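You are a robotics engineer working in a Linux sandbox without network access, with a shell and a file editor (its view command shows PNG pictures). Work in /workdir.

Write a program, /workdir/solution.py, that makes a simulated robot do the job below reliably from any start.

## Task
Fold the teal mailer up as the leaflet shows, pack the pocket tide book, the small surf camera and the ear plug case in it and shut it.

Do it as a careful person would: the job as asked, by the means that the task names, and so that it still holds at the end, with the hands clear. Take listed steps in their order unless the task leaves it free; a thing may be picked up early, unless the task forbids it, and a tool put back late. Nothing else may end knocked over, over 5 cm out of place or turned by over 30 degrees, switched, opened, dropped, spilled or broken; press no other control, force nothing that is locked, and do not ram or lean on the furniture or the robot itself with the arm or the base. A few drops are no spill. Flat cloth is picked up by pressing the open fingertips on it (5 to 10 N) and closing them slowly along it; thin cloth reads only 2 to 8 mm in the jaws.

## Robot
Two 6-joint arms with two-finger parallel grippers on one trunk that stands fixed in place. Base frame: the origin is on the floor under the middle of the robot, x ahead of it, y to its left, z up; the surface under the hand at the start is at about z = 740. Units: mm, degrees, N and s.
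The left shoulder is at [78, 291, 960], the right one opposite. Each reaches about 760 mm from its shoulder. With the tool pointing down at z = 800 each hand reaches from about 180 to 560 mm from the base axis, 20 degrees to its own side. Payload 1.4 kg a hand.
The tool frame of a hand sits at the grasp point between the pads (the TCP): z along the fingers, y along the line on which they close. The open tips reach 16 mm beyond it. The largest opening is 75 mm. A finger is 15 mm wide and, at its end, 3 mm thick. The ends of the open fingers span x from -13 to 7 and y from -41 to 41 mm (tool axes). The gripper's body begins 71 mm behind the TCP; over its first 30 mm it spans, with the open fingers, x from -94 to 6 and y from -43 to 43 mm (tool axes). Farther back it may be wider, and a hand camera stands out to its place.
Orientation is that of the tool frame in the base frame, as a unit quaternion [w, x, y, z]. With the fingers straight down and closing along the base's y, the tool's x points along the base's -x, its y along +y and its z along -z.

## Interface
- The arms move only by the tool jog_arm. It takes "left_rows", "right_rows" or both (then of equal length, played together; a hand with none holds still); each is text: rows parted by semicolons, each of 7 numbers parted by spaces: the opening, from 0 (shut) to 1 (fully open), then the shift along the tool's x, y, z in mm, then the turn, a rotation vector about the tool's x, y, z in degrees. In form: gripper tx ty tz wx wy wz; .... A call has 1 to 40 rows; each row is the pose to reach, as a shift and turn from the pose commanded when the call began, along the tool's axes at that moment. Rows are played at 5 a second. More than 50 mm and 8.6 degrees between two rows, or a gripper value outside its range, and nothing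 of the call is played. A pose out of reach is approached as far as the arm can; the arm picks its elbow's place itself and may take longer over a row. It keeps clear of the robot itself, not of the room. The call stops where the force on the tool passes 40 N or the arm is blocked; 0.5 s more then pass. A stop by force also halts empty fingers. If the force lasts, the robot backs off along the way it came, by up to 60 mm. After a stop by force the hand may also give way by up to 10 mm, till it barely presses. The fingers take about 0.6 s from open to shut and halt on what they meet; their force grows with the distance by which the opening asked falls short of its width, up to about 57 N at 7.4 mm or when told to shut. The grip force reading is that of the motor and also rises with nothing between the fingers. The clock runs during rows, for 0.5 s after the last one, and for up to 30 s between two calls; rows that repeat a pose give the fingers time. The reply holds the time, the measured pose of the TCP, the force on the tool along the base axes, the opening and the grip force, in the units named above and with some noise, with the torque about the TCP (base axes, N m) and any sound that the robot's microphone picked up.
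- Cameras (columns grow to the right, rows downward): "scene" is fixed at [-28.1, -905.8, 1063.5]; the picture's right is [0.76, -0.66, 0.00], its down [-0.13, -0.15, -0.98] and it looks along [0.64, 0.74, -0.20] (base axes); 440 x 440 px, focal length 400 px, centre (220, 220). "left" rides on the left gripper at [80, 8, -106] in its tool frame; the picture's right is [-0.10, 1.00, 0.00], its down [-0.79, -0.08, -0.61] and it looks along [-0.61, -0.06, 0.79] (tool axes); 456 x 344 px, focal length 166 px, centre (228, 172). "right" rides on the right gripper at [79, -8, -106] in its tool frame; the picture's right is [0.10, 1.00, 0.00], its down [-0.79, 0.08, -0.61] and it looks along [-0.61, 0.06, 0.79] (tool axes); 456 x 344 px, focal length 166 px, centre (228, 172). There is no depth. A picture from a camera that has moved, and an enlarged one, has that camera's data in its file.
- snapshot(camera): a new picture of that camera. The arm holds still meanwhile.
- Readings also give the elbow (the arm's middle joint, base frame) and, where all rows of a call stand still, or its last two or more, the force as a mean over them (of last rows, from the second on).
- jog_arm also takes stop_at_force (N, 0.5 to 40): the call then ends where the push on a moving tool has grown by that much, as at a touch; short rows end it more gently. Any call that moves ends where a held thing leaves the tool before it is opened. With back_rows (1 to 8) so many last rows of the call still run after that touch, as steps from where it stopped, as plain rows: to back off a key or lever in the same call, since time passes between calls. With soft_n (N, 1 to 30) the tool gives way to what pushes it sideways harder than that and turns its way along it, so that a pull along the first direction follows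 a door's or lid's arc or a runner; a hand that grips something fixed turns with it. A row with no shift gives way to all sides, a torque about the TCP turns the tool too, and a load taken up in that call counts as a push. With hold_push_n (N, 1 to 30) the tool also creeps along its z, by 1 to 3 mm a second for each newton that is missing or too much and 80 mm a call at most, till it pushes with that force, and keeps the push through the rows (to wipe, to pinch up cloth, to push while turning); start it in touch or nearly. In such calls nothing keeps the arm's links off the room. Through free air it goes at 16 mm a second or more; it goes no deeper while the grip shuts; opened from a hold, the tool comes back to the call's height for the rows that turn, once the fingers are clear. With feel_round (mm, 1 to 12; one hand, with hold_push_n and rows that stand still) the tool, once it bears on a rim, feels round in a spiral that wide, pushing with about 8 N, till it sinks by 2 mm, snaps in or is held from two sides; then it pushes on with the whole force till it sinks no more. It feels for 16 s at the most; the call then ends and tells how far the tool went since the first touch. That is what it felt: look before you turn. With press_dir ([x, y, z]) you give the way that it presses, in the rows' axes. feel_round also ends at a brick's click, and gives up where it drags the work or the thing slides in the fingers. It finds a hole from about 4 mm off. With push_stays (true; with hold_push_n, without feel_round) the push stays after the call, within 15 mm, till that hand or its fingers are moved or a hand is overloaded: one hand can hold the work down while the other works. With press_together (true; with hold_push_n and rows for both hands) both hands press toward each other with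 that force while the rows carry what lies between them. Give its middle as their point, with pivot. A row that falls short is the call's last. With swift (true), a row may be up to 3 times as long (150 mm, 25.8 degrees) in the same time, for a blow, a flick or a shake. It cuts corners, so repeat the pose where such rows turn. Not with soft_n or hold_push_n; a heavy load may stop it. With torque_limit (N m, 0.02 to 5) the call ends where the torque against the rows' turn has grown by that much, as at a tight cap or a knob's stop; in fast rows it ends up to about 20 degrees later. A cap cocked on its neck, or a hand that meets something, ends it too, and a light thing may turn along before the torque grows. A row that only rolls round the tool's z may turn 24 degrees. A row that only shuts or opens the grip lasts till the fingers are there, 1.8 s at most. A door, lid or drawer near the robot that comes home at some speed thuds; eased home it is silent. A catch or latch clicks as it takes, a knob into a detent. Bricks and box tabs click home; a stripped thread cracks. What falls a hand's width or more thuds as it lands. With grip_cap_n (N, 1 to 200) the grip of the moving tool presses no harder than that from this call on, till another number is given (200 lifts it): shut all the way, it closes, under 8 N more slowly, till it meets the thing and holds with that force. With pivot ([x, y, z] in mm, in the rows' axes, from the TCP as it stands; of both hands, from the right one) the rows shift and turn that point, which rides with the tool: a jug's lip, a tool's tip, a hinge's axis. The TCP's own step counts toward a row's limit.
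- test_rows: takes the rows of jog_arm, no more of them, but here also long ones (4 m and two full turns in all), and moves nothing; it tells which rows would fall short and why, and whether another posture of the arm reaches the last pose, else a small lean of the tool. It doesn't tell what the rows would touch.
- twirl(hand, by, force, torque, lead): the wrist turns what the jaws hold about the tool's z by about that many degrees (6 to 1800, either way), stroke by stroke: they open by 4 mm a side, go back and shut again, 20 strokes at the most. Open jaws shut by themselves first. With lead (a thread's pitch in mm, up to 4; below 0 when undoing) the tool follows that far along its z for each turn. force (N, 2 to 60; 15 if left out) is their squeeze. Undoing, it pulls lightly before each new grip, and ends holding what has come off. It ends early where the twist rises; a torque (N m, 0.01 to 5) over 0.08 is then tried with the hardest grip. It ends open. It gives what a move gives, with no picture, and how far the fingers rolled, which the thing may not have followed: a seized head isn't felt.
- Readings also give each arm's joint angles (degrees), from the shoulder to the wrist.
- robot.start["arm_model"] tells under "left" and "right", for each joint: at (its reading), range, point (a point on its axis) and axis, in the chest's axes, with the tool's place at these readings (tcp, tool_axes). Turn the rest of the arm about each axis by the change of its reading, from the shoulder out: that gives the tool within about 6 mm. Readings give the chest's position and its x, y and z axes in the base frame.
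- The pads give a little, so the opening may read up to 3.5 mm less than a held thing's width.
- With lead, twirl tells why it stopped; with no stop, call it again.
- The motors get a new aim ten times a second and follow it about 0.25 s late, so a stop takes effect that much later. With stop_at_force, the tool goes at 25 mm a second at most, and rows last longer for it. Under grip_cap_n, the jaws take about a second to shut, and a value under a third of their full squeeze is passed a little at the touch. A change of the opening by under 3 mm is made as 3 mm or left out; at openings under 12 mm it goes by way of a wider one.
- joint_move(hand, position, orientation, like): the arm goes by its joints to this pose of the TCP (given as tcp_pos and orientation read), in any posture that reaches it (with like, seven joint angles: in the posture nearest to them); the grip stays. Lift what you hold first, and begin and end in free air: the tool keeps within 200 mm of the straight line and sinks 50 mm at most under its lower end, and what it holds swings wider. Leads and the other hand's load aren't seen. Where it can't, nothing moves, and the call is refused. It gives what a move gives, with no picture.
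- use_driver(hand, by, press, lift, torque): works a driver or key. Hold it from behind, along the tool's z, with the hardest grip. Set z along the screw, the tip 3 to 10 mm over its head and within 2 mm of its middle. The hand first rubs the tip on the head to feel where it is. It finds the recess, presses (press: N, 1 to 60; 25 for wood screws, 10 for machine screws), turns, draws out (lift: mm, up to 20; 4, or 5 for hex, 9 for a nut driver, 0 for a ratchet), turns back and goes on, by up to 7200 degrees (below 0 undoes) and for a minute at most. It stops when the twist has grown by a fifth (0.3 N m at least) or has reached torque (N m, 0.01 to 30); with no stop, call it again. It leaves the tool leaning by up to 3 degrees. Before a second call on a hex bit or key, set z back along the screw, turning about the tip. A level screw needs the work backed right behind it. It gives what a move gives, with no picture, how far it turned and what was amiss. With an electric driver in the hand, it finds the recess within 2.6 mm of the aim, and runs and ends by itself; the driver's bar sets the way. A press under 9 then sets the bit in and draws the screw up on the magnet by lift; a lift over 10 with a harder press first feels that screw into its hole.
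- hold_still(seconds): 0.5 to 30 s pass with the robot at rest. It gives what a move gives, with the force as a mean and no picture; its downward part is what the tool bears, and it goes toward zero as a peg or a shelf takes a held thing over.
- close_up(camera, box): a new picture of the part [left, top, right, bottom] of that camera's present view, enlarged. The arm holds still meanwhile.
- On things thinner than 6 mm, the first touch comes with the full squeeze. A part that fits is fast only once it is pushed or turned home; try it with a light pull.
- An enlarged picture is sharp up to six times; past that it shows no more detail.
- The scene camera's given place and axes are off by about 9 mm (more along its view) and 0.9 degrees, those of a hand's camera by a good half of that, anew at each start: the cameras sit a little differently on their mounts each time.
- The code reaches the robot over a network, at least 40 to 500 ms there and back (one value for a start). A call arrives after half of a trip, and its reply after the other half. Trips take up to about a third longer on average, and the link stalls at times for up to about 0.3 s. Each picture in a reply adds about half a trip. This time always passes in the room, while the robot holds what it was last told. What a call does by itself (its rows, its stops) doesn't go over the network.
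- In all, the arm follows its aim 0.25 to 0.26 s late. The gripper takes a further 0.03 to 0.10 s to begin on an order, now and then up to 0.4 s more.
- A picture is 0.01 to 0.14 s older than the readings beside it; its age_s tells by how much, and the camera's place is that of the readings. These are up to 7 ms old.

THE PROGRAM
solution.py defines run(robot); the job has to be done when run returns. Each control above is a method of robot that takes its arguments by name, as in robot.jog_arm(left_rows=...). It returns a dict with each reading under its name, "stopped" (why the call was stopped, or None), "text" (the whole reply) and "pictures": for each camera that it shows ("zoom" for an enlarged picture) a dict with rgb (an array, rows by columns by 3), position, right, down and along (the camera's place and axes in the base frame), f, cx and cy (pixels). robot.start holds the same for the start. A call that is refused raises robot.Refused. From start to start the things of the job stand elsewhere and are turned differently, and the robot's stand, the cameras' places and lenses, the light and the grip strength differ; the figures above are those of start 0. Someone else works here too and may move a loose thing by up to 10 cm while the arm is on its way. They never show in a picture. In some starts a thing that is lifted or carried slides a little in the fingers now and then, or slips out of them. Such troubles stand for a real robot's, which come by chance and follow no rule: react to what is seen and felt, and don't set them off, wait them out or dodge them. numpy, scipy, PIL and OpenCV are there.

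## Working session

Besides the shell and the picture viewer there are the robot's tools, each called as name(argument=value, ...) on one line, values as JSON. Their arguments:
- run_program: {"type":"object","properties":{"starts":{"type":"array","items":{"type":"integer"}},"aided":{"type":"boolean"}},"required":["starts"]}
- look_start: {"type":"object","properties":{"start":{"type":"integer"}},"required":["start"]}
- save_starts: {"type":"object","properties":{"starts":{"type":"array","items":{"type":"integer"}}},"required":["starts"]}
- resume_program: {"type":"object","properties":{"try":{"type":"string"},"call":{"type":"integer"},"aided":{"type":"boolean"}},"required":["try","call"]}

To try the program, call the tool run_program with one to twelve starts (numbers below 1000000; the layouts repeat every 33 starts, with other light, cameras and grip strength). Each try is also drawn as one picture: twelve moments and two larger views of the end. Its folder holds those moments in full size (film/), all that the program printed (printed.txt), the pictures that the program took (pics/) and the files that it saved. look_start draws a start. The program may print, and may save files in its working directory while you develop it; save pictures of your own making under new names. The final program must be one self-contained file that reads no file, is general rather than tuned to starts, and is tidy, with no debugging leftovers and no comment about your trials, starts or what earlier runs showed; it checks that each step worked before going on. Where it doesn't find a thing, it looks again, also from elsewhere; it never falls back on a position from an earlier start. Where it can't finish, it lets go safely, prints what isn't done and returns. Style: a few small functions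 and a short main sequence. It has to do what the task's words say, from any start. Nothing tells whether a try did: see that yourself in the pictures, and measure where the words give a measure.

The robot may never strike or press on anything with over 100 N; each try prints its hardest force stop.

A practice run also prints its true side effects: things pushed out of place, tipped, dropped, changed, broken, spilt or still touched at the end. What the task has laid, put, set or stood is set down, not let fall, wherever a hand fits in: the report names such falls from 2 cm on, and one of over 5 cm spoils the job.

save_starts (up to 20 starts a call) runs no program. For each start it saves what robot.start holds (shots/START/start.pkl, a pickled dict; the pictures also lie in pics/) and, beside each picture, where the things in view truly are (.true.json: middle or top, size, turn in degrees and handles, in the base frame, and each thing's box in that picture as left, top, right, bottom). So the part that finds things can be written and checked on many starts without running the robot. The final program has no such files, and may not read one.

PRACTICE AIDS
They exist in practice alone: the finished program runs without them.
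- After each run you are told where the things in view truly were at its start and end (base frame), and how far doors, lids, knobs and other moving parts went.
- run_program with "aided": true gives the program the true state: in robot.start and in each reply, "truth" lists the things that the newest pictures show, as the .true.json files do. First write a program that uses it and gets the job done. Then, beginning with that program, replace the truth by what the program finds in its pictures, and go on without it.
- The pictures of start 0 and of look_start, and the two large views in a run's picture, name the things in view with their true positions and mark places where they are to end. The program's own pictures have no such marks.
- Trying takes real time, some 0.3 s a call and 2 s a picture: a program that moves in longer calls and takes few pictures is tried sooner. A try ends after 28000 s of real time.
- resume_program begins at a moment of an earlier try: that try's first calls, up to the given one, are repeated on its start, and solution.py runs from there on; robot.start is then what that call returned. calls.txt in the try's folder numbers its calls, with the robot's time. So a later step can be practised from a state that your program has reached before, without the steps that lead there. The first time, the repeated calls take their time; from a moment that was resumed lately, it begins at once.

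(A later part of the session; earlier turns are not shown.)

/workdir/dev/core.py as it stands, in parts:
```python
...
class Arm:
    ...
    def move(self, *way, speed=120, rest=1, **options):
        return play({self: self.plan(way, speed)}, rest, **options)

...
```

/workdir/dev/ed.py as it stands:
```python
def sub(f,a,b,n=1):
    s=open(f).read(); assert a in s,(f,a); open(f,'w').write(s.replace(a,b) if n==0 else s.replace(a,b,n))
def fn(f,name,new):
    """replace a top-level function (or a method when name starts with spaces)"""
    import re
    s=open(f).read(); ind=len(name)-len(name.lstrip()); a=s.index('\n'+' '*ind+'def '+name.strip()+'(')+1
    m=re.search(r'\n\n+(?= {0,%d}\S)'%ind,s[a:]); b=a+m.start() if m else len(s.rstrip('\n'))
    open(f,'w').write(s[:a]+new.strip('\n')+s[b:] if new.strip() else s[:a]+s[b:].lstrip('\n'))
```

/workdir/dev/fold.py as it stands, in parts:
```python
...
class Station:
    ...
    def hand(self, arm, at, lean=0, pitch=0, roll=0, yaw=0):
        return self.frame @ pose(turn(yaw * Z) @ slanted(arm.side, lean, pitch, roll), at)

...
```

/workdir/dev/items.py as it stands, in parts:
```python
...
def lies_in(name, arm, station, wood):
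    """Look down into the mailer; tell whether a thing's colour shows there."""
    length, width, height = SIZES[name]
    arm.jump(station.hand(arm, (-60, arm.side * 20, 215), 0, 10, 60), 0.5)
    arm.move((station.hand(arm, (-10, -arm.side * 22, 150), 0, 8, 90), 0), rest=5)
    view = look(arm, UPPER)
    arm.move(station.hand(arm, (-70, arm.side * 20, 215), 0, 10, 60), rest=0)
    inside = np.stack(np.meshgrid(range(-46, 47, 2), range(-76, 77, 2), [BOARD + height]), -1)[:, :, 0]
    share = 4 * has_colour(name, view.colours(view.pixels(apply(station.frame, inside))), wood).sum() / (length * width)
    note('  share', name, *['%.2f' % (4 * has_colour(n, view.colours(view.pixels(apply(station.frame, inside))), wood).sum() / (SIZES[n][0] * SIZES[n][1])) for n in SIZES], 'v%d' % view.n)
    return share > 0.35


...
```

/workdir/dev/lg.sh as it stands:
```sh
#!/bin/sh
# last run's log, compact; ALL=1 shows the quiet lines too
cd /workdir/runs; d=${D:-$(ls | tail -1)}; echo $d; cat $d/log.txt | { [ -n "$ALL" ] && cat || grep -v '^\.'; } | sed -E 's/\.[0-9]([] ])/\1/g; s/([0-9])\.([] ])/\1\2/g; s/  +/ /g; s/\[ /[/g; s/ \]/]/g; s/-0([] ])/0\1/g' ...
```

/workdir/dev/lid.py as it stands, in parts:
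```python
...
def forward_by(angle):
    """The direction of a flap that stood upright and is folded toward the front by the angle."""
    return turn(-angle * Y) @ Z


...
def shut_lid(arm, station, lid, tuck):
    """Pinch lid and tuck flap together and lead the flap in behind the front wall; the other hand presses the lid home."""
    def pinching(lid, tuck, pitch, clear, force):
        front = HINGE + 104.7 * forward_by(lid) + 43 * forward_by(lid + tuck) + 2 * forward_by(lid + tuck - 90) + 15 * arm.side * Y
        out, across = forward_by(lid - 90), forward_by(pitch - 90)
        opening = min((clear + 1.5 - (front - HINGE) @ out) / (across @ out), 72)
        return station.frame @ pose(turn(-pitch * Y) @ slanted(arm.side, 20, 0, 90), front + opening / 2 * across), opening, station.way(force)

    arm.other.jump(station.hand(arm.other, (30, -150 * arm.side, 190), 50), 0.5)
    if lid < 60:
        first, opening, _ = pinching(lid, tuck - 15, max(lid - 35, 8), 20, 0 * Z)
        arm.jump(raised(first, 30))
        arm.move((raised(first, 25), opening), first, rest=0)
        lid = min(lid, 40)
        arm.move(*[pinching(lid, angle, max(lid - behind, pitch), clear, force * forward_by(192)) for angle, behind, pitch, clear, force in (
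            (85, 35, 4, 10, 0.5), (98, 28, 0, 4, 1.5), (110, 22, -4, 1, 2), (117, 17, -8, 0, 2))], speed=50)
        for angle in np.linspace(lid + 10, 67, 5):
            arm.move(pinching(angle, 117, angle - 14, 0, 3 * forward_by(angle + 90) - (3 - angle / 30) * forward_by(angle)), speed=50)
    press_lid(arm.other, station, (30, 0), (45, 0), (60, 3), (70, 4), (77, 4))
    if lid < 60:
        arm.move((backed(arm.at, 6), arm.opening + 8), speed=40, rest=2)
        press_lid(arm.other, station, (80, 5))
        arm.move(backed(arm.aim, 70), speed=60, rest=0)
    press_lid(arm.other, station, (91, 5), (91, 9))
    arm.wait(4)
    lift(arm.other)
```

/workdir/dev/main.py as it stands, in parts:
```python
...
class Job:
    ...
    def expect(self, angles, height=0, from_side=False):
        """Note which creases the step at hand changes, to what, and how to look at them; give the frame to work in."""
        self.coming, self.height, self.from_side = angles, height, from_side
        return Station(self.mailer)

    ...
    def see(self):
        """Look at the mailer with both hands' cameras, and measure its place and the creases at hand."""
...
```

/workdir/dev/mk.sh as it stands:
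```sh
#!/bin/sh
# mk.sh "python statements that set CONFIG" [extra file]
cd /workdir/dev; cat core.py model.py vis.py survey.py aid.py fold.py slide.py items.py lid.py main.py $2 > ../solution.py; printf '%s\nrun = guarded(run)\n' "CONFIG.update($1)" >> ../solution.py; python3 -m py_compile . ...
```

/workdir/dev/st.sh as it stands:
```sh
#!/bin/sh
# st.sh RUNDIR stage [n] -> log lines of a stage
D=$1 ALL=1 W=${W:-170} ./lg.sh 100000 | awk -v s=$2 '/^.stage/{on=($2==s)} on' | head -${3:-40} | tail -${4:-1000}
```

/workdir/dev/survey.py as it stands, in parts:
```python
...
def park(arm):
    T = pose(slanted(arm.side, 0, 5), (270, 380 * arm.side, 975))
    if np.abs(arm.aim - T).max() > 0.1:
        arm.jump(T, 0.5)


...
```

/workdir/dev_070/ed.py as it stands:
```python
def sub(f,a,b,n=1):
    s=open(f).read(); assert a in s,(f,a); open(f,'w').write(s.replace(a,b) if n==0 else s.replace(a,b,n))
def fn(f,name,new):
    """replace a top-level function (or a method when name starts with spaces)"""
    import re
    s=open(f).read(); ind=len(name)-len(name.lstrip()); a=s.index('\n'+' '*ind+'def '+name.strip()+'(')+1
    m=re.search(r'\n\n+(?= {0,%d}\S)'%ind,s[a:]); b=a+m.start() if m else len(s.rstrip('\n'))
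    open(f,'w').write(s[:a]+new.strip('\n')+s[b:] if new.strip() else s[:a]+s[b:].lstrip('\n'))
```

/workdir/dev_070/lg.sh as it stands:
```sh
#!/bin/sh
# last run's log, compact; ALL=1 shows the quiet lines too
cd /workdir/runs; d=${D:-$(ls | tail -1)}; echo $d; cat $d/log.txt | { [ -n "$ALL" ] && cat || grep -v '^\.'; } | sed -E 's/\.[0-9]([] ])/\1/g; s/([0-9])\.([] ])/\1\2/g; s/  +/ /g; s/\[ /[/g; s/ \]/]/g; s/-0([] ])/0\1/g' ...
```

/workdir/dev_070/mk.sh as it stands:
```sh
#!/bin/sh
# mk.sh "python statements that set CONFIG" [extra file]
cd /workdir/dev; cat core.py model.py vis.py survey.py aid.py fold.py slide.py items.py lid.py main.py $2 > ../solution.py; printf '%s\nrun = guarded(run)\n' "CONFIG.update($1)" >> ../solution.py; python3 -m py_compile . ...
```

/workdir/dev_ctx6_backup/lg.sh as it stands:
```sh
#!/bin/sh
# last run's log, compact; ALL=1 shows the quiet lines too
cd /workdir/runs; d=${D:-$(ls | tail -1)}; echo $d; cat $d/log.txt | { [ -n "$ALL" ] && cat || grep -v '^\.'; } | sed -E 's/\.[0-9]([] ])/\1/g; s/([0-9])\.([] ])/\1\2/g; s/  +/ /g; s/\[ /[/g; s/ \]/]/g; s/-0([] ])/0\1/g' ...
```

resume_program(try="092_start38", call=903, aided=true)

```text
start 38: the program ran to its end; ended at 1639 s after 40 calls; force stops 0; side effects: lost camera was dropped, not set down; small surf camera was let fall 5 cm into its place; picture: runs/097_start38/film.png
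truly, at the start (base frame, mm): teal mailer middle [333.0, 43.0, 741.0], turned 44.0 degrees; pocket tide book middle [524.0, 318.0, 748.0], turned -80.0 degrees; teal mailer inside top [330.0, 46.0, 743.0], turned 44.0 degrees; small surf camera middle [343.0, -202.0, 752.0], turned -120.0 degrees; ear plug case middle [499.0, 466.0, 749.0], turned -45.0 degrees; teal mailer left outer wall middle [245.0, -42.0, 741.0], turned to -0.0 degrees (shut 90.0, open 0.0); teal mailer left wall top middle [220.0, -66.0, 741.0], turned to 0.0 degrees (shut 90.0, open 0.0); teal mailer right lid wing middle [289.0, 237.0, 741.0], turned to 0.0 degrees (shut 90.0, open 0.0); teal mailer right back ear middle [355.0, 181.0, 741.0], turned to 0.0 degrees (shut 90.0, open 0.0); teal mailer left front ear middle [312.0, -95.0, 741.0], turned to -0.0 degrees (shut 90.0, open 0.0); teal mailer left back ear middle [195.0, 26.0, 741.0], turned to 0.0 degrees (shut 90.0, open 0.0); teal mailer left inner wall middle [196.0, -90.0, 741.0], turned to 0.0 degrees (shut 90.0, open 0.0); teal mailer front wall middle [393.0, -18.0, 741.0], turned to 0.0 degrees (shut 90.0, open 0.0); teal mailer back wall middle [274.0, 105.0, 741.0], turned to -0.0 degrees (shut 90.0, open 0.0); teal mailer right wall top middle [446.0, 153.0, 741.0], turned to 0.0 degrees (shut 90.0, open 0.0); teal mailer right outer wall middle [421.0, 129.0, 741.0], turned to -0.0 degrees (shut 90.0, open 0.0)
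truly, at the end (base frame, mm): teal mailer middle [436.0, 90.0, 741.0], turned -91.0 degrees; pocket tide book middle [433.0, 52.0, 751.0], turned -2.0 degrees; teal mailer inside top [440.0, 90.0, 743.0], turned -91.0 degrees; small surf camera middle [476.0, -27.0, 760.0], turned 177.0 degrees; ear plug case middle [458.0, 120.0, 752.0], turned -108.0 degrees; teal mailer left wall top middle [437.0, 178.0, 805.0], turned to 81.7 degrees (shut 90.0, open 0.0); teal mailer left outer wall middle [437.0, 181.0, 773.0], turned to 89.6 degrees (shut 90.0, open 0.0); teal mailer left inner wall middle [437.0, 174.0, 775.0], turned to 97.6 degrees (shut 90.0, open 0.0); teal mailer left lid wing middle [438.0, 169.0, 779.0], turned to 92.9 degrees (shut 90.0, open 0.0); teal mailer front wall middle [381.0, 91.0, 773.0], turned to 89.3 degrees (shut 90.0, open 0.0); teal mailer tuck flap middle [384.0, 91.0, 772.0], turned to 88.2 degrees (shut 90.0, open 0.0); teal mailer lid middle [436.0, 90.0, 802.0], turned to 91.4 degrees (shut 90.0, open 0.0); teal mailer back wall middle [489.0, 89.0, 773.0], turned to 91.1 degrees (shut 90.0, open 0.0); leaflet middle [663.0, -302.0, 873.0], turned -109.0 degrees; teal mailer right wall top middle [434.0, 3.0, 805.0], turned to 89.1 degrees (shut 90.0, open 0.0)
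truly, parts that move: teal mailer left outer wall turns from 90 (shut) to 0 (open) degrees: -0 at the start, -0 to 89.6 on the way, 89.6 at the end; teal mailer left wall top turns from 90 (shut) to 0 (open) degrees: 0 at the start, 0 to 81.7 on the way, 81.7 at the end; teal mailer right lid wing turns from 90 (shut) to 0 (open) degrees: 0 at the start, 0 to 93.3 on the way, 93.3 at the end; teal mailer right back ear turns from 90 (shut) to 0 (open) degrees: 0 at the start, 0 to 0 on the way, 0 at the end; teal mailer left front ear turns from 90 (shut) to 0 (open) degrees: -0 at the start, -0 to -0 on the way, -0 at the end; teal mailer left back ear turns from 90 (shut) to 0 (open) degrees: 0 at the start, 0 to 0 on the way, 0 at the end; teal mailer left inner wall turns from 90 (shut) to 0 (open) degrees: 0 at the start, 0 to 97.6 on the way, 97.6 at the end; teal mailer front wall turns from 90 (shut) to 0 (open) degrees: 0 at the start, 0 to 90.9 on the way, 89.3 at the end
```

```bash
cd /workdir/dev; ./st.sh 097_start38 21 100 | grep -v 'w[0-9]*$' | cut -c1-200
```

```text
.stage 21 1572.3
.t1582 l[482 97 888] e[-2 0 0] F[-6 2 1] w41 li4 tu127
.t1583 l[462 98 881] e[-8 0 0] F[5 -1 4] w41 M(441 85 -92 t0) ba91 li9
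.t1585 l[447 98 868] e[-5 0 -2] F[6 -2 3] w41 li23 tu128
.t1587 l[433 99 854] e[-4 0 -2] F[3 -2 2] w41 li38
.t1588 l[423 100 836] e[-3 0 -2] F[3 -1 2] w41 li53
.t1590 l[418 100 818] e[-2 0 0] F[-1 1 8] w41 fr91 li67
.t1596 r[425 37 825] e[0 -2 1] F[1 -2 8] w0 li77 tu135
.t1597 l[414 102 824] e[1 -1 3] F[1 0 -2] w50 fr88 tu128
.t1598 r[424 38 822] e[0 -1 2] F[1 -2 8] w0 li79 tu131
.t1600 l[363 129 864] e[1 0 2] F[2 -2 -2] w50 M(436 90 -91 t0) li88 tu91
.t1602 r[419 37 807] e[-3 -2 2] F[-4 -3 14] w0 li91 tu88
.t1607 l[362 129 863] e[0 0 2] F[2 0 -1] w50 H[-3 -3 13]
 see (437 90 -91) err(-2 0 -0) li91/107 tu88/82
OK shutting the lid t1639
```

```bash
cd /workdir/dev; python3 - <<'E'
from ed import *
sub('lid.py','np.linspace(lid + 10, 67, 5)','np.linspace(lid + 10, 65, 5)')
sub('lid.py','117, angle - 14, 0, 3 * forward_by(angle + 90)','116, angle - 15, 0, 2.7 * forward_by(angle + 90)')
sub('lid.py','(117, 17, -8, 0, 2)','(116, 17, -8, 0, 2)')
E
cat > e34.py <<'E'
def shut(job):
    job.expect({"lid": 90, "tuck": 90}, from_side=True); job.see()
    shut_lid(job.arms[0], job.expect({"lid": 90, "tuck": 90}, from_side=True), job.mailer["lid"], job.mailer["tuck"])
    job.see()
    return True
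E
./mk.sh 'resume=("092_start38",21)' e34.py; tail -2 ../runs/096_start38/calls.txt | cut -c1-100
```

```text
941 1635.4 s joint_move
942 1636.5 s hold_still
```

resume_program(try="096_start38", call=942, aided=true)

```text
start 38: the program ran to its end; ended at 1735 s after 62 calls; force stops 0; side effects: lost camera was dropped, not set down; small surf camera was let fall 5 cm into its place; picture: runs/098_start38/film.png
truly, at the start (base frame, mm): teal mailer middle [333.0, 43.0, 741.0], turned 44.0 degrees; pocket tide book middle [524.0, 318.0, 748.0], turned -80.0 degrees; teal mailer inside top [330.0, 46.0, 743.0], turned 44.0 degrees; small surf camera middle [343.0, -202.0, 752.0], turned -120.0 degrees; ear plug case middle [499.0, 466.0, 749.0], turned -45.0 degrees; teal mailer left outer wall middle [245.0, -42.0, 741.0], turned to -0.0 degrees (shut 90.0, open 0.0); teal mailer left wall top middle [220.0, -66.0, 741.0], turned to 0.0 degrees (shut 90.0, open 0.0); teal mailer right lid wing middle [289.0, 237.0, 741.0], turned to 0.0 degrees (shut 90.0, open 0.0); teal mailer right back ear middle [355.0, 181.0, 741.0], turned to 0.0 degrees (shut 90.0, open 0.0); teal mailer left front ear middle [312.0, -95.0, 741.0], turned to -0.0 degrees (shut 90.0, open 0.0); teal mailer left back ear middle [195.0, 26.0, 741.0], turned to 0.0 degrees (shut 90.0, open 0.0); teal mailer left inner wall middle [196.0, -90.0, 741.0], turned to 0.0 degrees (shut 90.0, open 0.0); teal mailer front wall middle [393.0, -18.0, 741.0], turned to 0.0 degrees (shut 90.0, open 0.0); teal mailer back wall middle [274.0, 105.0, 741.0], turned to -0.0 degrees (shut 90.0, open 0.0); teal mailer right wall top middle [446.0, 153.0, 741.0], turned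 to 0.0 degrees (shut 90.0, open 0.0); teal mailer right outer wall middle [421.0, 129.0, 741.0], turned to -0.0 degrees (shut 90.0, open 0.0)
truly, at the end (base frame, mm): teal mailer middle [432.0, 91.0, 741.0], turned -101.0 degrees; pocket tide book middle [424.0, 52.0, 751.0], turned -13.0 degrees; small surf camera middle [476.0, -27.0, 760.0], turned 177.0 degrees; ear plug case middle [462.0, 117.0, 752.0], turned -119.0 degrees; teal mailer left lid wing middle [444.0, 168.0, 816.0], turned to 92.8 degrees (shut 90.0, open 0.0); teal mailer left wall top middle [450.0, 177.0, 805.0], turned to 81.8 degrees (shut 90.0, open 0.0); teal mailer tuck flap middle [377.0, 102.0, 851.0], turned to 66.3 degrees (shut 90.0, open 0.0); teal mailer left outer wall middle [450.0, 180.0, 773.0], turned to 89.6 degrees (shut 90.0, open 0.0); teal mailer left inner wall middle [449.0, 173.0, 775.0], turned to 97.5 degrees (shut 90.0, open 0.0); teal mailer front wall middle [380.0, 101.0, 773.0], turned to 90.9 degrees (shut 90.0, open 0.0); teal mailer lid middle [442.0, 89.0, 835.0], turned to 53.4 degrees (shut 90.0, open 0.0); leaflet middle [663.0, -302.0, 873.0], turned -109.0 degrees; teal mailer back wall middle [485.0, 80.0, 773.0], turned to 91.2 degrees (shut 90.0, open 0.0); teal mailer right lid wing middle [413.0, 15.0, 816.0], turned to 93.3 degrees (shut 90.0, open 0.0); teal mailer right wall top middle [415.0, 5.0, 805.0], turned to 89.1 degrees (shut 90.0, open 0.0)
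truly, parts that move: teal mailer left outer wall turns from 90 (shut) to 0 (open) degrees: -0 at the start, -0 to 89.6 on the way, 89.6 at the end; teal mailer left wall top turns from 90 (shut) to 0 (open) degrees: 0 at the start, 0 to 81.8 on the way, 81.8 at the end; teal mailer right lid wing turns from 90 (shut) to 0 (open) degrees: 0 at the start, 0 to 93.3 on the way, 93.3 at the end; teal mailer right back ear turns from 90 (shut) to 0 (open) degrees: 0 at the start, 0 to 0 on the way, 0 at the end; teal mailer left front ear turns from 90 (shut) to 0 (open) degrees: -0 at the start, -0 to -0 on the way, -0 at the end; teal mailer left back ear turns from 90 (shut) to 0 (open) degrees: 0 at the start, 0 to 0 on the way, 0 at the end; teal mailer left inner wall turns from 90 (shut) to 0 (open) degrees: 0 at the start, 0 to 97.6 on the way, 97.5 at the end; teal mailer front wall turns from 90 (shut) to 0 (open) degrees: 0 at the start, 0 to 91.2 on the way, 90.9 at the end
```

```bash
cd /workdir/dev; ./st.sh 098_start38 21 100 | grep -v 'w[0-9]*$' | cut -c1-200
```

```text
.stage 21 1636.5
 see (424 91 -98) err(-1 -1 -0) li51/53 tu70/71
.t1681 l[404 111 847] e[-8 4 -7] F[5 -1 0] w43 M(436 89 -102 t0) li59 tu86
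.t1682 l[391 114 829] e[-12 6 -12] F[3 -2 1] w43 M(433 91 -101 t0) li68 tu82
.t1683 l[390 114 825] e[-11 6 -12] F[1 0 0] w43 li70
.t1684 l[388 114 817] e[-11 6 -15] F[2 0 3] w43 li75
.t1685 l[387 115 811] e[-11 6 -15] F[1 0 3] w43 li78
.t1686 l[387 114 808] e[-9 6 -13] F[0 0 5] w43 li80
.t1692 r[390 45 819] e[-5 -3 -4] F[1 -1 5] w0 li83 tu72
.t1695 r[390 44 816] e[-4 -3 -3] F[1 -2 9] w0 li85 tu62
.t1699 r[391 48 812] e[-1 0 7] F[0 -3 14] w0 tu52
.t1703 l[336 148 856] e[0 0 2] F[2 -1 -1] w51 H[0 -4 13] tu48
.t1705 r[392 48 875] e[-1 0 0] F[-1 0 -2] w0 li53 tu66
 see (433 91 -101) err(0 0 -0) li53/56 tu66/64
OK shutting the lid t1735
```

```bash
cd /workdir/dev
python3 - <<'E'
from ed import *
sub('items.py','''    arm.move(station.hand(arm, (-70, arm.side * 20, 215), 0, 10, 60), rest=0)
    inside''','''    arm.move(station.hand(arm, (-70, arm.side * 20, 215), 0, 10, 60), rest=0)
    park(arm)
    inside''')
E
./mk.sh 'resume=("092_start52",17),until="folding the tuck"'
```

```text
(no output)
```

resume_program(try="092_start52", call=656, aided=true)

```text
start 52: the program ran to its end; ended at 1335 s after 64 calls; force stops 0; side effects: small surf camera was let fall 5 cm into its place; picture: runs/099_start52/film.png
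truly, at the start (base frame, mm): teal mailer middle [509.0, -10.0, 741.0], turned 52.0 degrees; pocket tide book middle [493.0, 333.0, 748.0], turned 130.0 degrees; teal mailer inside top [506.0, -7.0, 743.0], turned 52.0 degrees; small surf camera middle [524.0, -267.0, 752.0], turned -146.0 degrees; ear plug case middle [368.0, 343.0, 749.0], turned -94.0 degrees; teal mailer tuck flap middle [313.0, 145.0, 741.0], turned to -0.0 degrees (shut 90.0, open 0.0); teal mailer right lid wing middle [440.0, 176.0, 741.0], turned to 0.0 degrees (shut 90.0, open 0.0); teal mailer lid middle [376.0, 96.0, 741.0], turned to -0.0 degrees (shut 90.0, open 0.0); teal mailer right back ear middle [512.0, 130.0, 741.0], turned to 0.0 degrees (shut 90.0, open 0.0); teal mailer left lid wing middle [312.0, 15.0, 741.0], turned to 0.0 degrees (shut 90.0, open 0.0); teal mailer back wall middle [442.0, 44.0, 741.0], turned to -0.0 degrees (shut 90.0, open 0.0); teal mailer left back ear middle [374.0, -45.0, 741.0], turned to 0.0 degrees (shut 90.0, open 0.0); teal mailer right outer wall middle [585.0, 87.0, 741.0], turned to -0.0 degrees (shut 90.0, open 0.0); teal mailer right wall top middle [606.0, 114.0, 741.0], turned to 0.0 degrees (shut 90.0, open 0.0); teal mailer left inner wall middle [390.0, -160.0, 741.0], turned to 0.0 degrees (shut 90.0, open 0.0); teal mailer right inner wall middle [628.0, 141.0, 741.0], turned to 0.0 degrees (shut 90.0, open 0.0)
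truly, at the end (base frame, mm): teal mailer middle [442.0, 103.0, 741.0], turned -91.0 degrees; pocket tide book middle [445.0, 65.0, 751.0], turned 179.0 degrees; teal mailer inside top [446.0, 103.0, 743.0], turned -91.0 degrees; small surf camera middle [345.0, 1.0, 752.0], turned 18.0 degrees; ear plug case middle [467.0, 133.0, 752.0], turned -140.0 degrees; teal mailer left wall top middle [444.0, 191.0, 805.0], turned to 83.9 degrees (shut 90.0, open 0.0); teal mailer left lid wing middle [500.0, 204.0, 857.0], turned to 0.6 degrees (shut 90.0, open 0.0); teal mailer left front ear middle [413.0, 191.0, 772.0], turned to 89.5 degrees (shut 90.0, open 0.0); teal mailer left outer wall middle [444.0, 194.0, 773.0], turned to 89.6 degrees (shut 90.0, open 0.0); teal mailer left inner wall middle [444.0, 187.0, 774.0], turned to 95.4 degrees (shut 90.0, open 0.0); teal mailer left back ear middle [474.0, 190.0, 772.0], turned to 89.5 degrees (shut 90.0, open 0.0); teal mailer tuck flap middle [500.0, 102.0, 937.0], turned to 0.4 degrees (shut 90.0, open 0.0); teal mailer front wall middle [388.0, 104.0, 773.0], turned to 89.4 degrees (shut 90.0, open 0.0); teal mailer lid middle [498.0, 102.0, 857.0], turned to -0.9 degrees (shut 90.0, open 0.0); teal mailer back wall middle [496.0, 102.0, 773.0], turned to 89.3 degrees (shut 90.0, open 0.0); teal mailer right wall top middle [440.0, 15.0, 805.0], turned to 89.6 degrees (shut 90.0, open 0.0)
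truly, parts that move: teal mailer tuck flap turns from 90 (shut) to 0 (open) degrees: -0 at the start, -0.1 to 3.6 on the way, 0.4 at the end; teal mailer right lid wing turns from 90 (shut) to 0 (open) degrees: 0 at the start, -0.1 to 1.1 on the way, 0.5 at the end; teal mailer lid turns from 90 (shut) to 0 (open) degrees: -0 at the start, -5.7 to 11.6 on the way, -0.9 at the end; teal mailer right back ear turns from 90 (shut) to 0 (open) degrees: 0 at the start, -37.4 to 158.9 on the way, 89.5 at the end; teal mailer left lid wing turns from 90 (shut) to 0 (open) degrees: 0 at the start, 0 to 0.8 on the way, 0.6 at the end; teal mailer back wall turns from 90 (shut) to 0 (open) degrees: -0 at the start, -0.1 to 149.2 on the way, 89.3 at the end; teal mailer left back ear turns from 90 (shut) to 0 (open) degrees: 0 at the start, -37.4 to 146.4 on the way, 89.5 at the end; teal mailer right outer wall turns from 90 (shut) to 0 (open) degrees: -0 at the start, -0 to 90.4 on the way, 89.6 at the end
```

```bash
cd /workdir/dev; ./st.sh 099_start52 17 100 | cut -c1-200
```

```text
.stage 17 1238.6
.t1240 r[271 -381 974] e[0 0 0] F[1 1 0] w75
.t1244 r[350 -344 820] e[4 -4 5] F[0 -1 1] w75
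 located camera [3 369 -338 90]
 err [1 0] 1
.t1246 r[357 -339 760] e[-6 0 -2] F[-2 -1 1] w75
.t1248 r[370 -338 744] e[0 0 1] F[-3 0 3] w57
.t1250 r[368 -338 754] e[-2 0 0] F[-2 -1 -1] w57
.t1251 r[369 -339 776] e[-1 -1 0] F[-1 1 -5] w57
.t1255 r[415 -9 826] e[0 0 0] F[-4 -4 -2] w57 |right hand out of reach, approached as far as the arm can: row 14 (row 14: the arm would meet the other arm; short by 16 mm
TROUBLE facing a hand fell short of its way
AGAIN packing the camera
.t1256 r[415 -8 826] e[0 0 0] F[-3 -3 -1] w57
.t1257 r[415 -8 826] e[0 0 0] F[-3 -4 0] w57 |right hand out of reach, approached as far as the arm can: row 1 (row 1: the arm would meet the other arm; short by 23 mm an
TROUBLE put_back a hand fell short of its way
.t1259 r[417 -8 827] e[1 0 1] F[0 0 1] w71
.t1260 r[416 -8 827] e[0 0 0] F[2 1 -1] w71 |right hand out of reach, approached as far as the arm can: row 1 (row 1: the arm would meet the other arm; short by 7 mm and 
TROUBLE move a hand fell short of its way
.t1261 r[412 -9 848] e[0 0 0] F[0 0 -1] w71 |right hand out of reach, approached as far as the arm can: row 3 (row 3: the arm would meet the other arm; short by 12 mm and
TROUBLE move a hand fell short of its way
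.t1262 r[412 -8 848] e[0 0 0] F[0 0 -2] w71 |right hand out of reach, approached as far as the arm can: row 1 (row 1: the arm would meet the other arm; short by 22 mm and
TROUBLE move a hand fell short of its way
.t1265 r[272 -381 974] e[2 -1 0] F[1 0 1] w71
.t1267 l[373 123 955] e[-2 0 0] F[2 -1 0] w0
.t1268 l[367 126 958] e[-6 3 2] F[2 0 0] w0
.t1269 l[361 128 973] e[-4 2 4] F[-2 2 -3] w0
.t1272 l[351 128 1046] e[-4 0 5] F[3 -2 0] w0
.t1274 l[341 131 1129] e[-4 2 4] F[0 2 -5] w0
.t1277 l[272 381 975] e[2 1 0] F[2 1 1] w0
.t1278 r[272 -382 974] e[0 0 0] F[0 0 0] w71
.t1281 r[272 -381 974] e[2 -1 0] F[1 0 1] w71
.t1282 l[272 382 975] e[0 0 0] F[-1 1 0] w0
.t1285 l[271 382 975] e[1 2 0] F[3 0 1] w0
.t1288 l[391 131 1009] e[0 0 1] F[-4 2 -2] w0
.t1291 l[275 382 975] e[5 2 0] F[2 0 1] w0
.t1295 r[389 62 1013] e[-1 4 5] F[-2 -2 -2] w71
.t1298 r[272 -382 974] e[2 -2 0] F[3 -1 1] w71
 see (449 95 -92) err(-3 0 0)
.t1301 l[382 117 956] e[-5 0 1] F[-2 2 -2] w0
.t1304 l[433 75 887] e[-2 1 -2] F[-4 2 0] w0
.t1307 l[377 118 953] e[0 1 -2] F[5 -3 2] w0
.t1310 l[275 383 974] e[5 3 0] F[2 1 1] w0
 share camera 0.69 0.74 2.42 v3
.t1313 l[391 131 1009] e[0 0 1] F[-3 2 -2] w0
.t1316 l[274 381 975] e[4 1 0] F[3 1 1] w0
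.t1320 r[388 61 1010] e[-2 3 2] F[0 1 1] w71
.t1323 r[270 -381 974] e[0 -1 -1] F[2 -1 1] w71
 see (449 95 -92) err(-3 0 0)
.t1326 l[384 116 956] e[-2 -1 1] F[-3 2 -2] w0
.t1330 l[433 71 887] e[-2 -2 -2] F[-3 2 0] w0
.t1332 l[376 118 955] e[0 0 0] F[2 -2 0] w0
.t1335 l[273 383 974] e[3 3 0] F[1 0 0] w0
 share camera 0.70 0.74 2.14 v6
 in box [3 -37 11] 179 0
 in box [24 30 12] -140 0
 in box [-95 -103 12] 18 0
OK packing the camera t1335
```

```bash
cd /workdir/runs; for d in 085_start{1,2,3,4} 092_start{33,38,49,52,55}; do echo "== $d"; awk '/^.stage/{on=($2==13||$2==14)} on' $d/log.txt | grep -E 'click|AGAIN|TROUBLE|^OK' | sed -E 's/ +/ /g; s/\.[0-9]*//g' | cut -c1-190; awk '/^.stage/{on=($2>=13&&$2<=15)} on' $d/log.txt | grep -oE ' [LR]t[0-9]+' | awk '{a[substr($1,1,1)]=a[substr($1,1,1)] " " substr($1,3)} END{for(k in a)print k a[k]}'; done
```

```text
== 085_start1
t863 l[460 176 745] e[-7 -5 -8] F[ 0 -3 21] w9(9 g5) M(449 80 -94 t1) fr88 Lt89 Li92 |heard: click, click
OK folding the left inner wall t882
t925 r[462 6 747] e[-1 4 -6] F[-0 2 20] w9(9 g4) M(455 90 -94 t2) ba89 Rt90 Ri90 |heard: click, click
OK folding the right inner wall t944
R 4 60 93 95 99 95 71 90 89
L 5 66 93 98 90 70 89 88
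== 085_start2
t833 l[468 175 751] e[ 1 -4 -2] F[-2 -0 21] w9(9 g9) fr88 Lt81 Li99 |heard: click, click
OK folding the left inner wall t853
t924 r[462 -0 761] e[-1 0 -0] F[1 2 0] w9(8 g52) M(446 88 -91 t0) |heard: click, click
OK folding the right inner wall t949
R 4 63 96 99 90 73 79 88 89
L 5 65 93 98 71 81 82
== 085_start3
t1422 l[478 175 752] e[-0 -2 -1] F[-2 -0 24] w10(9 g5) M(448 90 -89 t1) fr88 Lt90 Li90 |heard: click, click
OK folding the left inner wall t1446
t1534 r[476 -0 749] e[-4 -2 -4] F[-2 1 25] w10(9 g5) ba89 Rt90 Ri90 |heard: click, click
OK folding the right inner wall t1558
R 5 65 98 81 84 71 74 76 78 69 90 90
L 5 67 95 97 98 86 72 90 89
== 085_start4
t1186 l[478 169 746] e[-11 -1 -7] F[-2 0 25] w9(9 g6) fr88 ba88 li-1 Lt90 Li90 |heard: click, click
OK folding the left inner wall t1206
t1252 r[461 0 749] e[-4 0 -4] F[-2 0 24] w9(9 g5) M(457 94 -100 t0) Rt90 Ri90 |heard: click, click
OK folding the right inner wall t1272
R 4 63 98 73 71 90 89
L 6 68 93 97 71 69 90 89
== 092_start33
TROUBLE facing the tabs did not click
AGAIN folding the left inner wall
TROUBLE move a hand fell short of its way
TROUBLE move a hand fell short of its way
OK folding the left inner wall t1300
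t1410 r[454 6 750] e[-5 -0 -3] F[-3 0 26] w9(9 g11) Rt80 Ri100 |heard: click, click
OK folding the right inner wall t1432
R 18 19 7 12 22 18 36 56 59 69 71 60 58 60 74 76 71 62 60 80 79
L 7 67 93 95 98 90 71 73 77 80 82 84 86 84 84
== 092_start38
t1001 l[462 173 754] e[-1 -5 0] F[-7 -0 26] w9(9 g23) fr87 Lt81 Li99 |heard: click, click
OK folding the left inner wall t1022
t1066 r[465 -0 749] e[-2 4 -4] F[-3 0 24] w9(9 g6) M(446 92 -92 t2) fr89 Rt90 Ri90 |heard: click, click
OK folding the right inner wall t1087
R 4 65 98 90 73 90 90
L 4 69 95 99 88 69 81 81
== 092_start49
t1186 l[472 174 744] e[-7 -1 -9] F[ 0 -1 22] w9(9 g6) M(450 74 -97 t0) fr88 ba88 Lt90 Li90 |heard: click, click
OK folding the left inner wall t1208
t1286 r[457 13 751] e[-0 5 -2] F[-2 -1 25] w9(9 g5) M(440 91 -92 t2) Rt90 Ri90 |heard: click, click
OK folding the right inner wall t1308
R 4 63 97 99 92 73 90 90
L 6 65 93 96 93 70 90 89
== 092_start52
t1045 l[462 179 748] e[-4 0 -5] F[ 1 0 20] w9(9 g5) fr88 Lt85 Li95 |heard: click, click
OK folding the left inner wall t1067
t1114 r[460 8 750] e[-5 2 -3] F[-2 1 25] w9(9 g5) ba89 Rt90 Ri90 |heard: click, click
OK folding the right inner wall t1136
R 4 66 96 98 72 68 90 90
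L 6 64 84 86 88 69 85 84
== 092_start55
t985 l[469 172 747] e[-6 1 -6] F[-2 -1 24] w9(9 g10) fr88 Lt83 Li98 |heard: click, click
OK folding the left inner wall t1004
TROUBLE facing the tabs did not click
AGAIN folding the right inner wall
TROUBLE facing stopped in row 5 (left hand): the force on the tool passed its limit at 40 N (the readings are from after the stop); the commanded pose is now the measured one
AGAIN folding the right inner wall
TROUBLE facing stopped in row 5 (left hand): the force on the tool passed its limit at 40 N (the readings are from after the stop); the commanded pose is now the measured one
AGAIN folding the right inner wall
TROUBLE facing stopped in row 5 (left hand): the force on the tool passed its limit at 42 N (the readings are from after the stop); the commanded pose is now the measured one
AGAIN folding the right inner wall
AGAIN folding the right inner wall
R 7 12 2 2 1 0
L 5 68 85 88 93 95 90 67 70 72 74 83 83
```

```bash
cd /workdir/runs; for d in 092_start38 085_start2 092_start52 092_start49 085_start3; do echo "== $d"; awk '/^.stage/{on=($2==13)} on' $d/log.txt | grep -B4 -A3 -E 'click' | sed -E 's/ +/ /g; s/\.[0-9]*//g' | cut -c1-150; done; sed -n '/^.stage 14/,/^.stage 15/p' 092_start55/log.txt | sed -E 's/ +/ /g; s/\.[0-9]*//g' | cut -c1-170 | head -40
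```

```text
== 092_start38
t993 l[458 166 765] e[-5 -0 -6] F[ 0 -2 3] w40 M(432 92 -91 t0) Li48
t994 l[462 168 764] e[-1 -5 -1] F[-1 -1 1] w22 M(435 85 -92 t0) Lbe89 Lt88 Li76
t996 l[465 171 764] e[ 1 -6 2] F[ 0 -2 5] w9(8 g22) M(438 82 -92 t1) ba86 li-0 Lt69 Li111
t998 l[465 172 764] e[ 1 -6 2] F[ 0 -1 4] w9(8 g22)
t1001 l[462 173 754] e[-1 -5 0] F[-7 -0 26] w9(9 g23) fr87 Lt81 Li99 |heard: click, click
t1003 l[468 171 763] e[ 4 -7 7] F[-2 -1 2] w9(9 g24) M(440 83 -92 t1)
t1005 l[466 170 762] e[-2 -1 -0] F[ 2 -1 -2] w30
t1007 l[469 170 843] e[ 0 -1 0] F[-0 -0 -3] w30
== 085_start2
t825 l[463 166 767] e[-3 -0 -4] F[ 1 -1 4] w42 M(430 94 -91 t0) Li41
t826 l[465 170 765] e[-1 -4 -0] F[-2 0 5] w23 M(430 89 -92 t0) Li64
t828 l[473 172 767] e[ 6 -6 5] F[-1 0 4] w8(8 g53) M(438 84 -92 t2) ba87 Lt71 Li109
t830 l[473 173 767] e[ 6 -6 5] F[-1 -2 4] w9(9 g9)
t833 l[468 175 751] e[ 1 -4 -2] F[-2 -0 21] w9(9 g9) fr88 Lt81 Li99 |heard: click, click
t835 l[470 176 756] e[ 3 -3 0] F[ 2 -0 -2] w9(9 g10) M(434 88 -92 t1)
t837 l[469 176 754] e[-1 0 -2 ] F[-1 0 3] w30
t838 l[472 176 838] e[1 0 1] F[-0 0 -2] w30
== 092_start52
t1037 l[465 169 765] e[-1 -5 -0] F[-2 0 -0] w21 r[360 -96 894 ] e[-2 0 4 ] F[-0 0 0] w0 M(431 96 -90 t0) fr84 Lfe90 Li79 |stopped in row 4 (left hand)
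t1038 l[464 170 764] e[-1 -3 -1] F[ 2 -0 2] w21 r[360 -97 894] e[-2 -0 4] F[0 1 0] w0
t1040 l[468 176 765] e[ 1 -3 3] F[-0 -2 4] w8(8 g55) M(434 96 -90 t0) Lt69 Li111
t1042 l[468 176 765] e[ 1 -2 3] F[ 1 -1 3] w9(9 g9)
t1045 l[462 179 748] e[-4 0 -5] F[ 1 0 20] w9(9 g5) fr88 Lt85 Li95 |heard: click, click
t1048 l[466 179 753] e[-0 -0 -2] F[ 1 -2 -2] w9(9 g5) M(432 99 -90 t0)
t1049 l[465 180 752] e[-0 1 -1] F[ 0 -1 2] w30 M(432 103 -91 t0)
t1051 l[467 180 831] e[ 1 1 -1] F[-0 0 -3] w30
== 092_start49
t1177 l[472 162 764] e[-6 -1 -7] F[ 1 -2 2] w42 Li44
t1178 l[474 166 763] e[-4 -4 -2] F[-1 -0 4] w23 M(445 75 -97 t0) Lfe89 Lt93 Li69
t1180 l[481 170 765] e[ 1 -5 3] F[-0 -2 5] w8(8 g59) M(451 71 -97 t1) Lt70 Li110
t1182 l[481 170 765] e[ 1 -5 3] F[ 0 -1 3] w9(9 g10)
t1186 l[472 174 744] e[-7 -1 -9] F[ 0 -1 22] w9(9 g6) M(450 74 -97 t0) fr88 ba88 Lt90 Li90 |heard: click, click
t1188 l[479 173 752] e[-0 -2 -3] F[ 1 -2 1] w9(9 g6)
t1189 l[479 172 752] e[ 0 -0 -0] F[-1 -1 3] w30 M(449 82 -99 t0)
t1191 l[479 173 831] e[ 0 -0 -0] F[-2 1 -4] w30
== 085_start3
t1413 l[480 166 767 ] e[ 0 -7 1 ] F[-0 0 0] w20 r[ 382 -100 890] e[ 0 -0 0] F[-0 -0 1] w0 M(444 89 -90 t0) Lfe89 Lbe89 Lo89 Lt86 Li80 |stopped in row 
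t1414 l[479 167 765] e[ 0 -6 -0] F[ 0 -1 2] w20 r[ 381 -100 890] e[-0 -1 0] F[ 2 1 -1] w0
t1417 l[482 171 766] e[ 3 -7 4] F[ 0 -2 5] w8(8 g52) M(446 87 -90 t1) Lt72 Li109
t1418 l[483 172 766] e[ 3 -6 4] F[-0 -2 4] w9(9 g9)
t1422 l[478 175 752] e[-0 -2 -1] F[-2 -0 24] w10(9 g5) M(448 90 -89 t1) fr88 Lt90 Li90 |heard: click, click
t1424 l[481 175 757] e[ 2 -3 1] F[ 2 -1 -0] w10(9 g5) M(445 92 -90 t0)
t1426 l[481 177 756] e[-0 1 -1] F[ 1 -1 -1] w30 M(444 97 -90 t0)
t1428 l[482 175 837] e[ 0 0 -0] F[-0 -0 -4] w30
stage 14 1004
t1011 l[401 289 894] e[2 2 4] F[-1 -0 1] w30
t1013 l[438 101 779] e[-2 -1 -4] F[-1 1 3] w0
t1014 l[436 103 749 ] e[-3 0 -5 ] F[-0 -1 2] w0 Ro31
t1017 l[433 105 743] e[-6 2 -0] F[-2 1 19] w0
 touch left -14 1
t1020 r[ 418 -172 824] e[ 4 -1 3] F[1 0 1] w0 H[-1 0 20]
t1021 r[ 417 -101 776] e[-3 1 -2] F[-0 -1 1] w0 H[-1 -0 20]
t1025 r[431 -21 830 ] e[ -0 -22 -21] F[-4 -8 0] w0 H[-2 1 20] ba85 Rw33 Ro80 Rt-7 Ri-9
t1028 r[466 -17 800 ] e[ -2 -25 -11 ] F[ -5 -12 8] w65 H[-0 3 20] M(477 107 -87 t0) ba87 Rfe98 Rbe97 Rw96 Ro91 Rt7 Ri0
t1030 r[475 -13 802] e[ 6 -26 8] F[ -6 -12 13] w65 H[-0 4 17] M(481 111 -85 t0) Rt12 Ri5
t1032 l[442 105 842] e[ 2 2 -1] F[-0 -0 -2] w0 M(492 191 -101 t0) Rfe88 Rbe94 Rw68 Ro61 Rt2 Ri2
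t1034 l[400 287 892] e[2 1 2] F[-3 -1 -2] w0
t1036 r[459 7 775] e[-11 -8 -16] F[-3 -3 0] w54 M(498 215 -101 t0) Ro63
t1037 r[457 1 754] e[-13 -10 -17] F[-1 0 2] w42 M(501 232 -101 t0) Ro50
t1039 r[464 -1 753] e[ -6 -6 -12] F[ 0 3 -1] w21
t1041 r[467 -3 755] e[-2 -3 -6] F[ 1 2 -0] w0
t1042 r[467 -3 755] e[-2 -3 -6] F[ 2 2 -2] w0
t1045 r[454 -8 734] e[-15 -8 -19] F[-1 2 20] w0
t1047 r[462 -7 746] e[-7 -7 -9] F[ 0 2 -0] w0
t1049 r[464 -2 757] e[-5 -7 -6] F[ 1 -0 -2] w21
t1053 l[590 227 844] e[-3 1 -4] F[-5 -2 -0] w0 M(524 219 -83 t88)
t1054 l[578 149 780] e[ 2 -0 -4] F[-10 -1 2] w0 M(520 166 -78 t89) ba89 Ro49
t1059 l[508 153 778] e[-9 -1 -6] F[-0 0 -1] w0 M(502 160 -68 t89)
t1061 l[594 225 830] e[0 0 0] F[-6 -2 1] w0 M(541 254 -76 t82)
t1065 l[353 246 844] e[-0 -0 -2] F[ 3 3 -1] w0 M(352 200 -20 t89)
t1066 l[374 169 783] e[ 0 -0 -1] F[0 3 2] w0 M(357 170 -19 t89)
t1070 l[412 167 784] e[ 6 0 -0] F[-1 -0 1] w0 M(361 165 -19 t89)
t1072 l[356 249 828] e[2 2 0] F[ 0 -0 -2] w0
t1074 r[468 -2 759] e[-1 -2 -2] F[ 2 3 -1] w0
t1075 r[468 -2 759] e[-1 -2 -2] F[ 2 2 -1] w0
t1079 r[453 -8 735] e[-15 -8 -18] F[-3 1 21] w0
t1081 r[459 -8 746] e[-9 -8 -9] F[-2 -1 -0] w0
t1083 r[467 -1 759] e[-2 -5 -4] F[ 1 2 -2] w21
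t1085 l[354 247 844] e[-0 0 -3] F[ 1 0 -2] w0
t1087 l[371 170 782] e[-3 0 -2] F[-1 0 3] w0 M(359 160 -18 t89)
t1091 l[411 166 785] e[ 5 -0 0] F[-2 -0 2] w0
t1093 l[353 246 828] e[-1 -0 0] F[ 1 -0 -3] w0
t1096 l[594 226 853] e[0 1 3] F[-8 -2 0] w0
t1098 l[576 150 785] e[0 1 0] F[-3 0 1] w0
```

```bash
cd /workdir/runs; awk '/^.stage/{on=($2>=8&&$2<=13); if(on)print} on' 092_start55/log.txt | grep -E '^.stage|Rw|li-?[0-9]|ba[0-9]|see|AGAIN|Ro[0-9]' | sed -E 's/ +/ /g; s/\.[0-9]*//g; s/ e\[[^]]*\]//g; s/ F\[[^]]*\]//g; s/ H\[[^]]*\]//g' | cut -c1-130 | tail -50
```

```text
stage 8 473
stage 8 473
t484 l[432 16 774] w2 fr90 ba82
 see (427 93 -90) err(2 -1 0)
stage 9 506
stage 9 506
t554 l[443 179 767] w0 ba87 Lbe93
t557 l[471 148 770] w0 ba74 Lbe148
t578 l[492 164 784 ] w0 ba91 li-3
t581 l[551 242 830] w0 ba87 li-1
 see (431 90 -93) err(2 -2 0) Lfe92/90 Lbe88/89 fr82/81 ba87/87
AGAIN folding the left ears
t640 l[369 163 784] w0 M(451 92 -94 t0) fr92 ba86
t652 l[501 157 780] w0 ba92 li-4
t654 l[565 232 832] w0 ba87 li-1
 see (435 87 -95) err(3 -1 0) Lfe92/91 Lbe88/89 fr84/83 ba87/87
stage 10 687
stage 10 687
t745 r[476 28 770] w0 ba66 Rfe91 Rbe158
t767 r[486 12 785 ] w0 ba91
t769 r[547 -74 831] w0 ba88
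 see (436 87 -95) err(2 -2 0) Rfe88/89 Rbe94/94 fr83/81 ba88/87
stage 11 800
stage 11 800
t830 r[ 427 -102 769] w30 Ro8 Rt7 Ri6
t832 r[ 422 -110 758] w30 Ro5 Rt4 Ri4
t837 r[429 7 872] w30 Ro86 Rt7 Ri7
t840 r[ 418 -162 811] w30 Ro35 Rt0 Ri0
 see (436 87 -95) err(3 -1 1) Ro35/33 ba87/87
stage 12 857
stage 12 857
 see (437 87 -95) err(2 -1 0) Lo0/32 ba87/86
stage 13 910
stage 13 910
t946 l[478 166 765] w9(8 g24) M(462 83 -94 t2) ba86 Lt67 Li113
t958 r[555 -69 859 ] w0 ba81
t971 r[323 -51 844] w0 M(444 80 -102 t0) ba89 Lt74 Li105
t972 r[353 15 783] w0 M(453 99 -102 t0) Ro29
t996 l[ 384 125 1007] w30 Rw15
 see (450 91 -96) err(-1 -1 0) Lo90/88 Lt83/15 Li96/95 ba88/87
```

```bash
cd /workdir/runs; for d in 092_start38 092_start55 092_start52; do echo "== $d"; awk '/^.stage/{on=($2==7)} on' $d/log.txt | grep -E 'fr[0-9]|M\(|see|AGAIN' | sed -E 's/ +/ /g; s/\.[0-9]*//g' | cut -c1-130 | head -22; done;  awk '/^.stage/{on=($2==6)} on' 092_start38/log.txt | grep -E 'ba[0-9]|M\(|see|AGAIN' | sed -E 's/ +/ /g; s/\.[0-9]*//g' | cut -c1-130 | tail -5
```

```text
== 092_start38
t435 r[443 35 789] e[ 2 -2 -1] F[-2 -7 2] w0 H[-3 4 22] fr96
t438 r[436 64 776] e[-2 -8 -1] F[ -7 -10 8] w0 H[-2 3 21] fr140 Rfe-9 Lfe-9
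t439 r[437 64 775] e[-1 -8 -3] F[-4 -8 9] w0 H[-2 3 22] M(408 85 4 t0) Rfe-12 Lfe-12
t443 l[318 65 861 ] e[0 0 1 ] F[ 1 1 -2] w0 H[-4 -5 8] M(407 89 5 t0) ba85
t444 r[437 81 774] e[-0 1 8] F[-2 -4 10] w0 M(408 100 7 t0) fr142
t459 r[449 -55 826] e[2 0 0] F[ 2 1 -1] w0 M(407 107 8 t0) fr85 Rfe-1 Lfe-1
 see (408 107 8) err(-0 -2 0) fr85/90 ba85/84
== 092_start55
t431 r[476 -66 754] e[ 1 -1 2 ] F[-2 -3 -0] w0 H[-3 3 18] fr20
t434 r[484 -7 788] e[ 0 -1 -2 ] F[-4 -4 2] w0 H[-2 3 19] fr95 Ro0
t437 r[486 24 774] e[-2 -5 -4] F[-5 -8 6] w0 H[-2 4 18] fr137 Rfe-5 Lfe-5
t441 l[368 45 857] e[-1 0 -2] F[ 3 -2 -1] w0 H[-2 -3 6] fr139
t442 r[489 36 770] e[0 0 4] F[-4 -4 10] w0 M(477 62 -4 t0) fr140 ba84 Rfe-8 Lfe-8
t456 r[ 469 -100 825 ] e[-1 -1 -1] F[ 2 0 -2] w0 M(478 73 -2 t0) fr84 Rfe-1 Lfe-1
 see (461 68 -3) err(1 1 0) fr84/83 ba83/84
== 092_start52
t451 r[483 -40 752] e[-2 -0 0] F[ 5 -1 -2] w0 H[-2 3 19] fr19
t454 r[482 11 784] e[ 3 -6 -5] F[-3 -6 3] w0 H[-2 3 19] M(440 72 10 t0) fr86 ba82
t457 r[477 45 776 ] e[ 2 -8 -2] F[-5 -7 6] w0 H[-2 2 17] fr137 Rfe-4 Lfe-4
t461 l[357 39 860] e[ 1 -0 0] F[ 2 -2 -2] w0 H[-2 -3 8] M(438 78 12 t0)
t463 r[476 59 772] e[ 2 -2 7 ] F[-3 -4 10] w0 M(438 85 12 t0) fr140
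t477 r[489 -75 824] e[ 0 -1 -1] F[-1 1 -2] w0 M(433 96 13 t0) fr84 Rfe-1 Lfe-1
 see (440 89 12) err(-2 1 0) fr84/84 ba81/81
t378 l[405 89 775] e[-0 2 20] F[-3 7 13] w0 H[-0 -1 17] ba150 li-6 Rbe-37 Lbe-37
t388 l[405 87 772] e[-0 1 17] F[-2 6 12] w0 H[ 0 -1 18] ba153 li-11 Rbe-52 Lbe-52
t392 l[397 242 846] e[ 0 0 -0] F[ 0 -1 -2] w0 H[-1 -2 17] ba91 li-0 Rbe-27 Lbe-27
t394 r[407 56 814] e[-0 -0 0] F[ 3 2 -4] w0 M(408 83 4 t0) fr16
 see (409 83 4) err(-1 -2 -1) ba91/90
```

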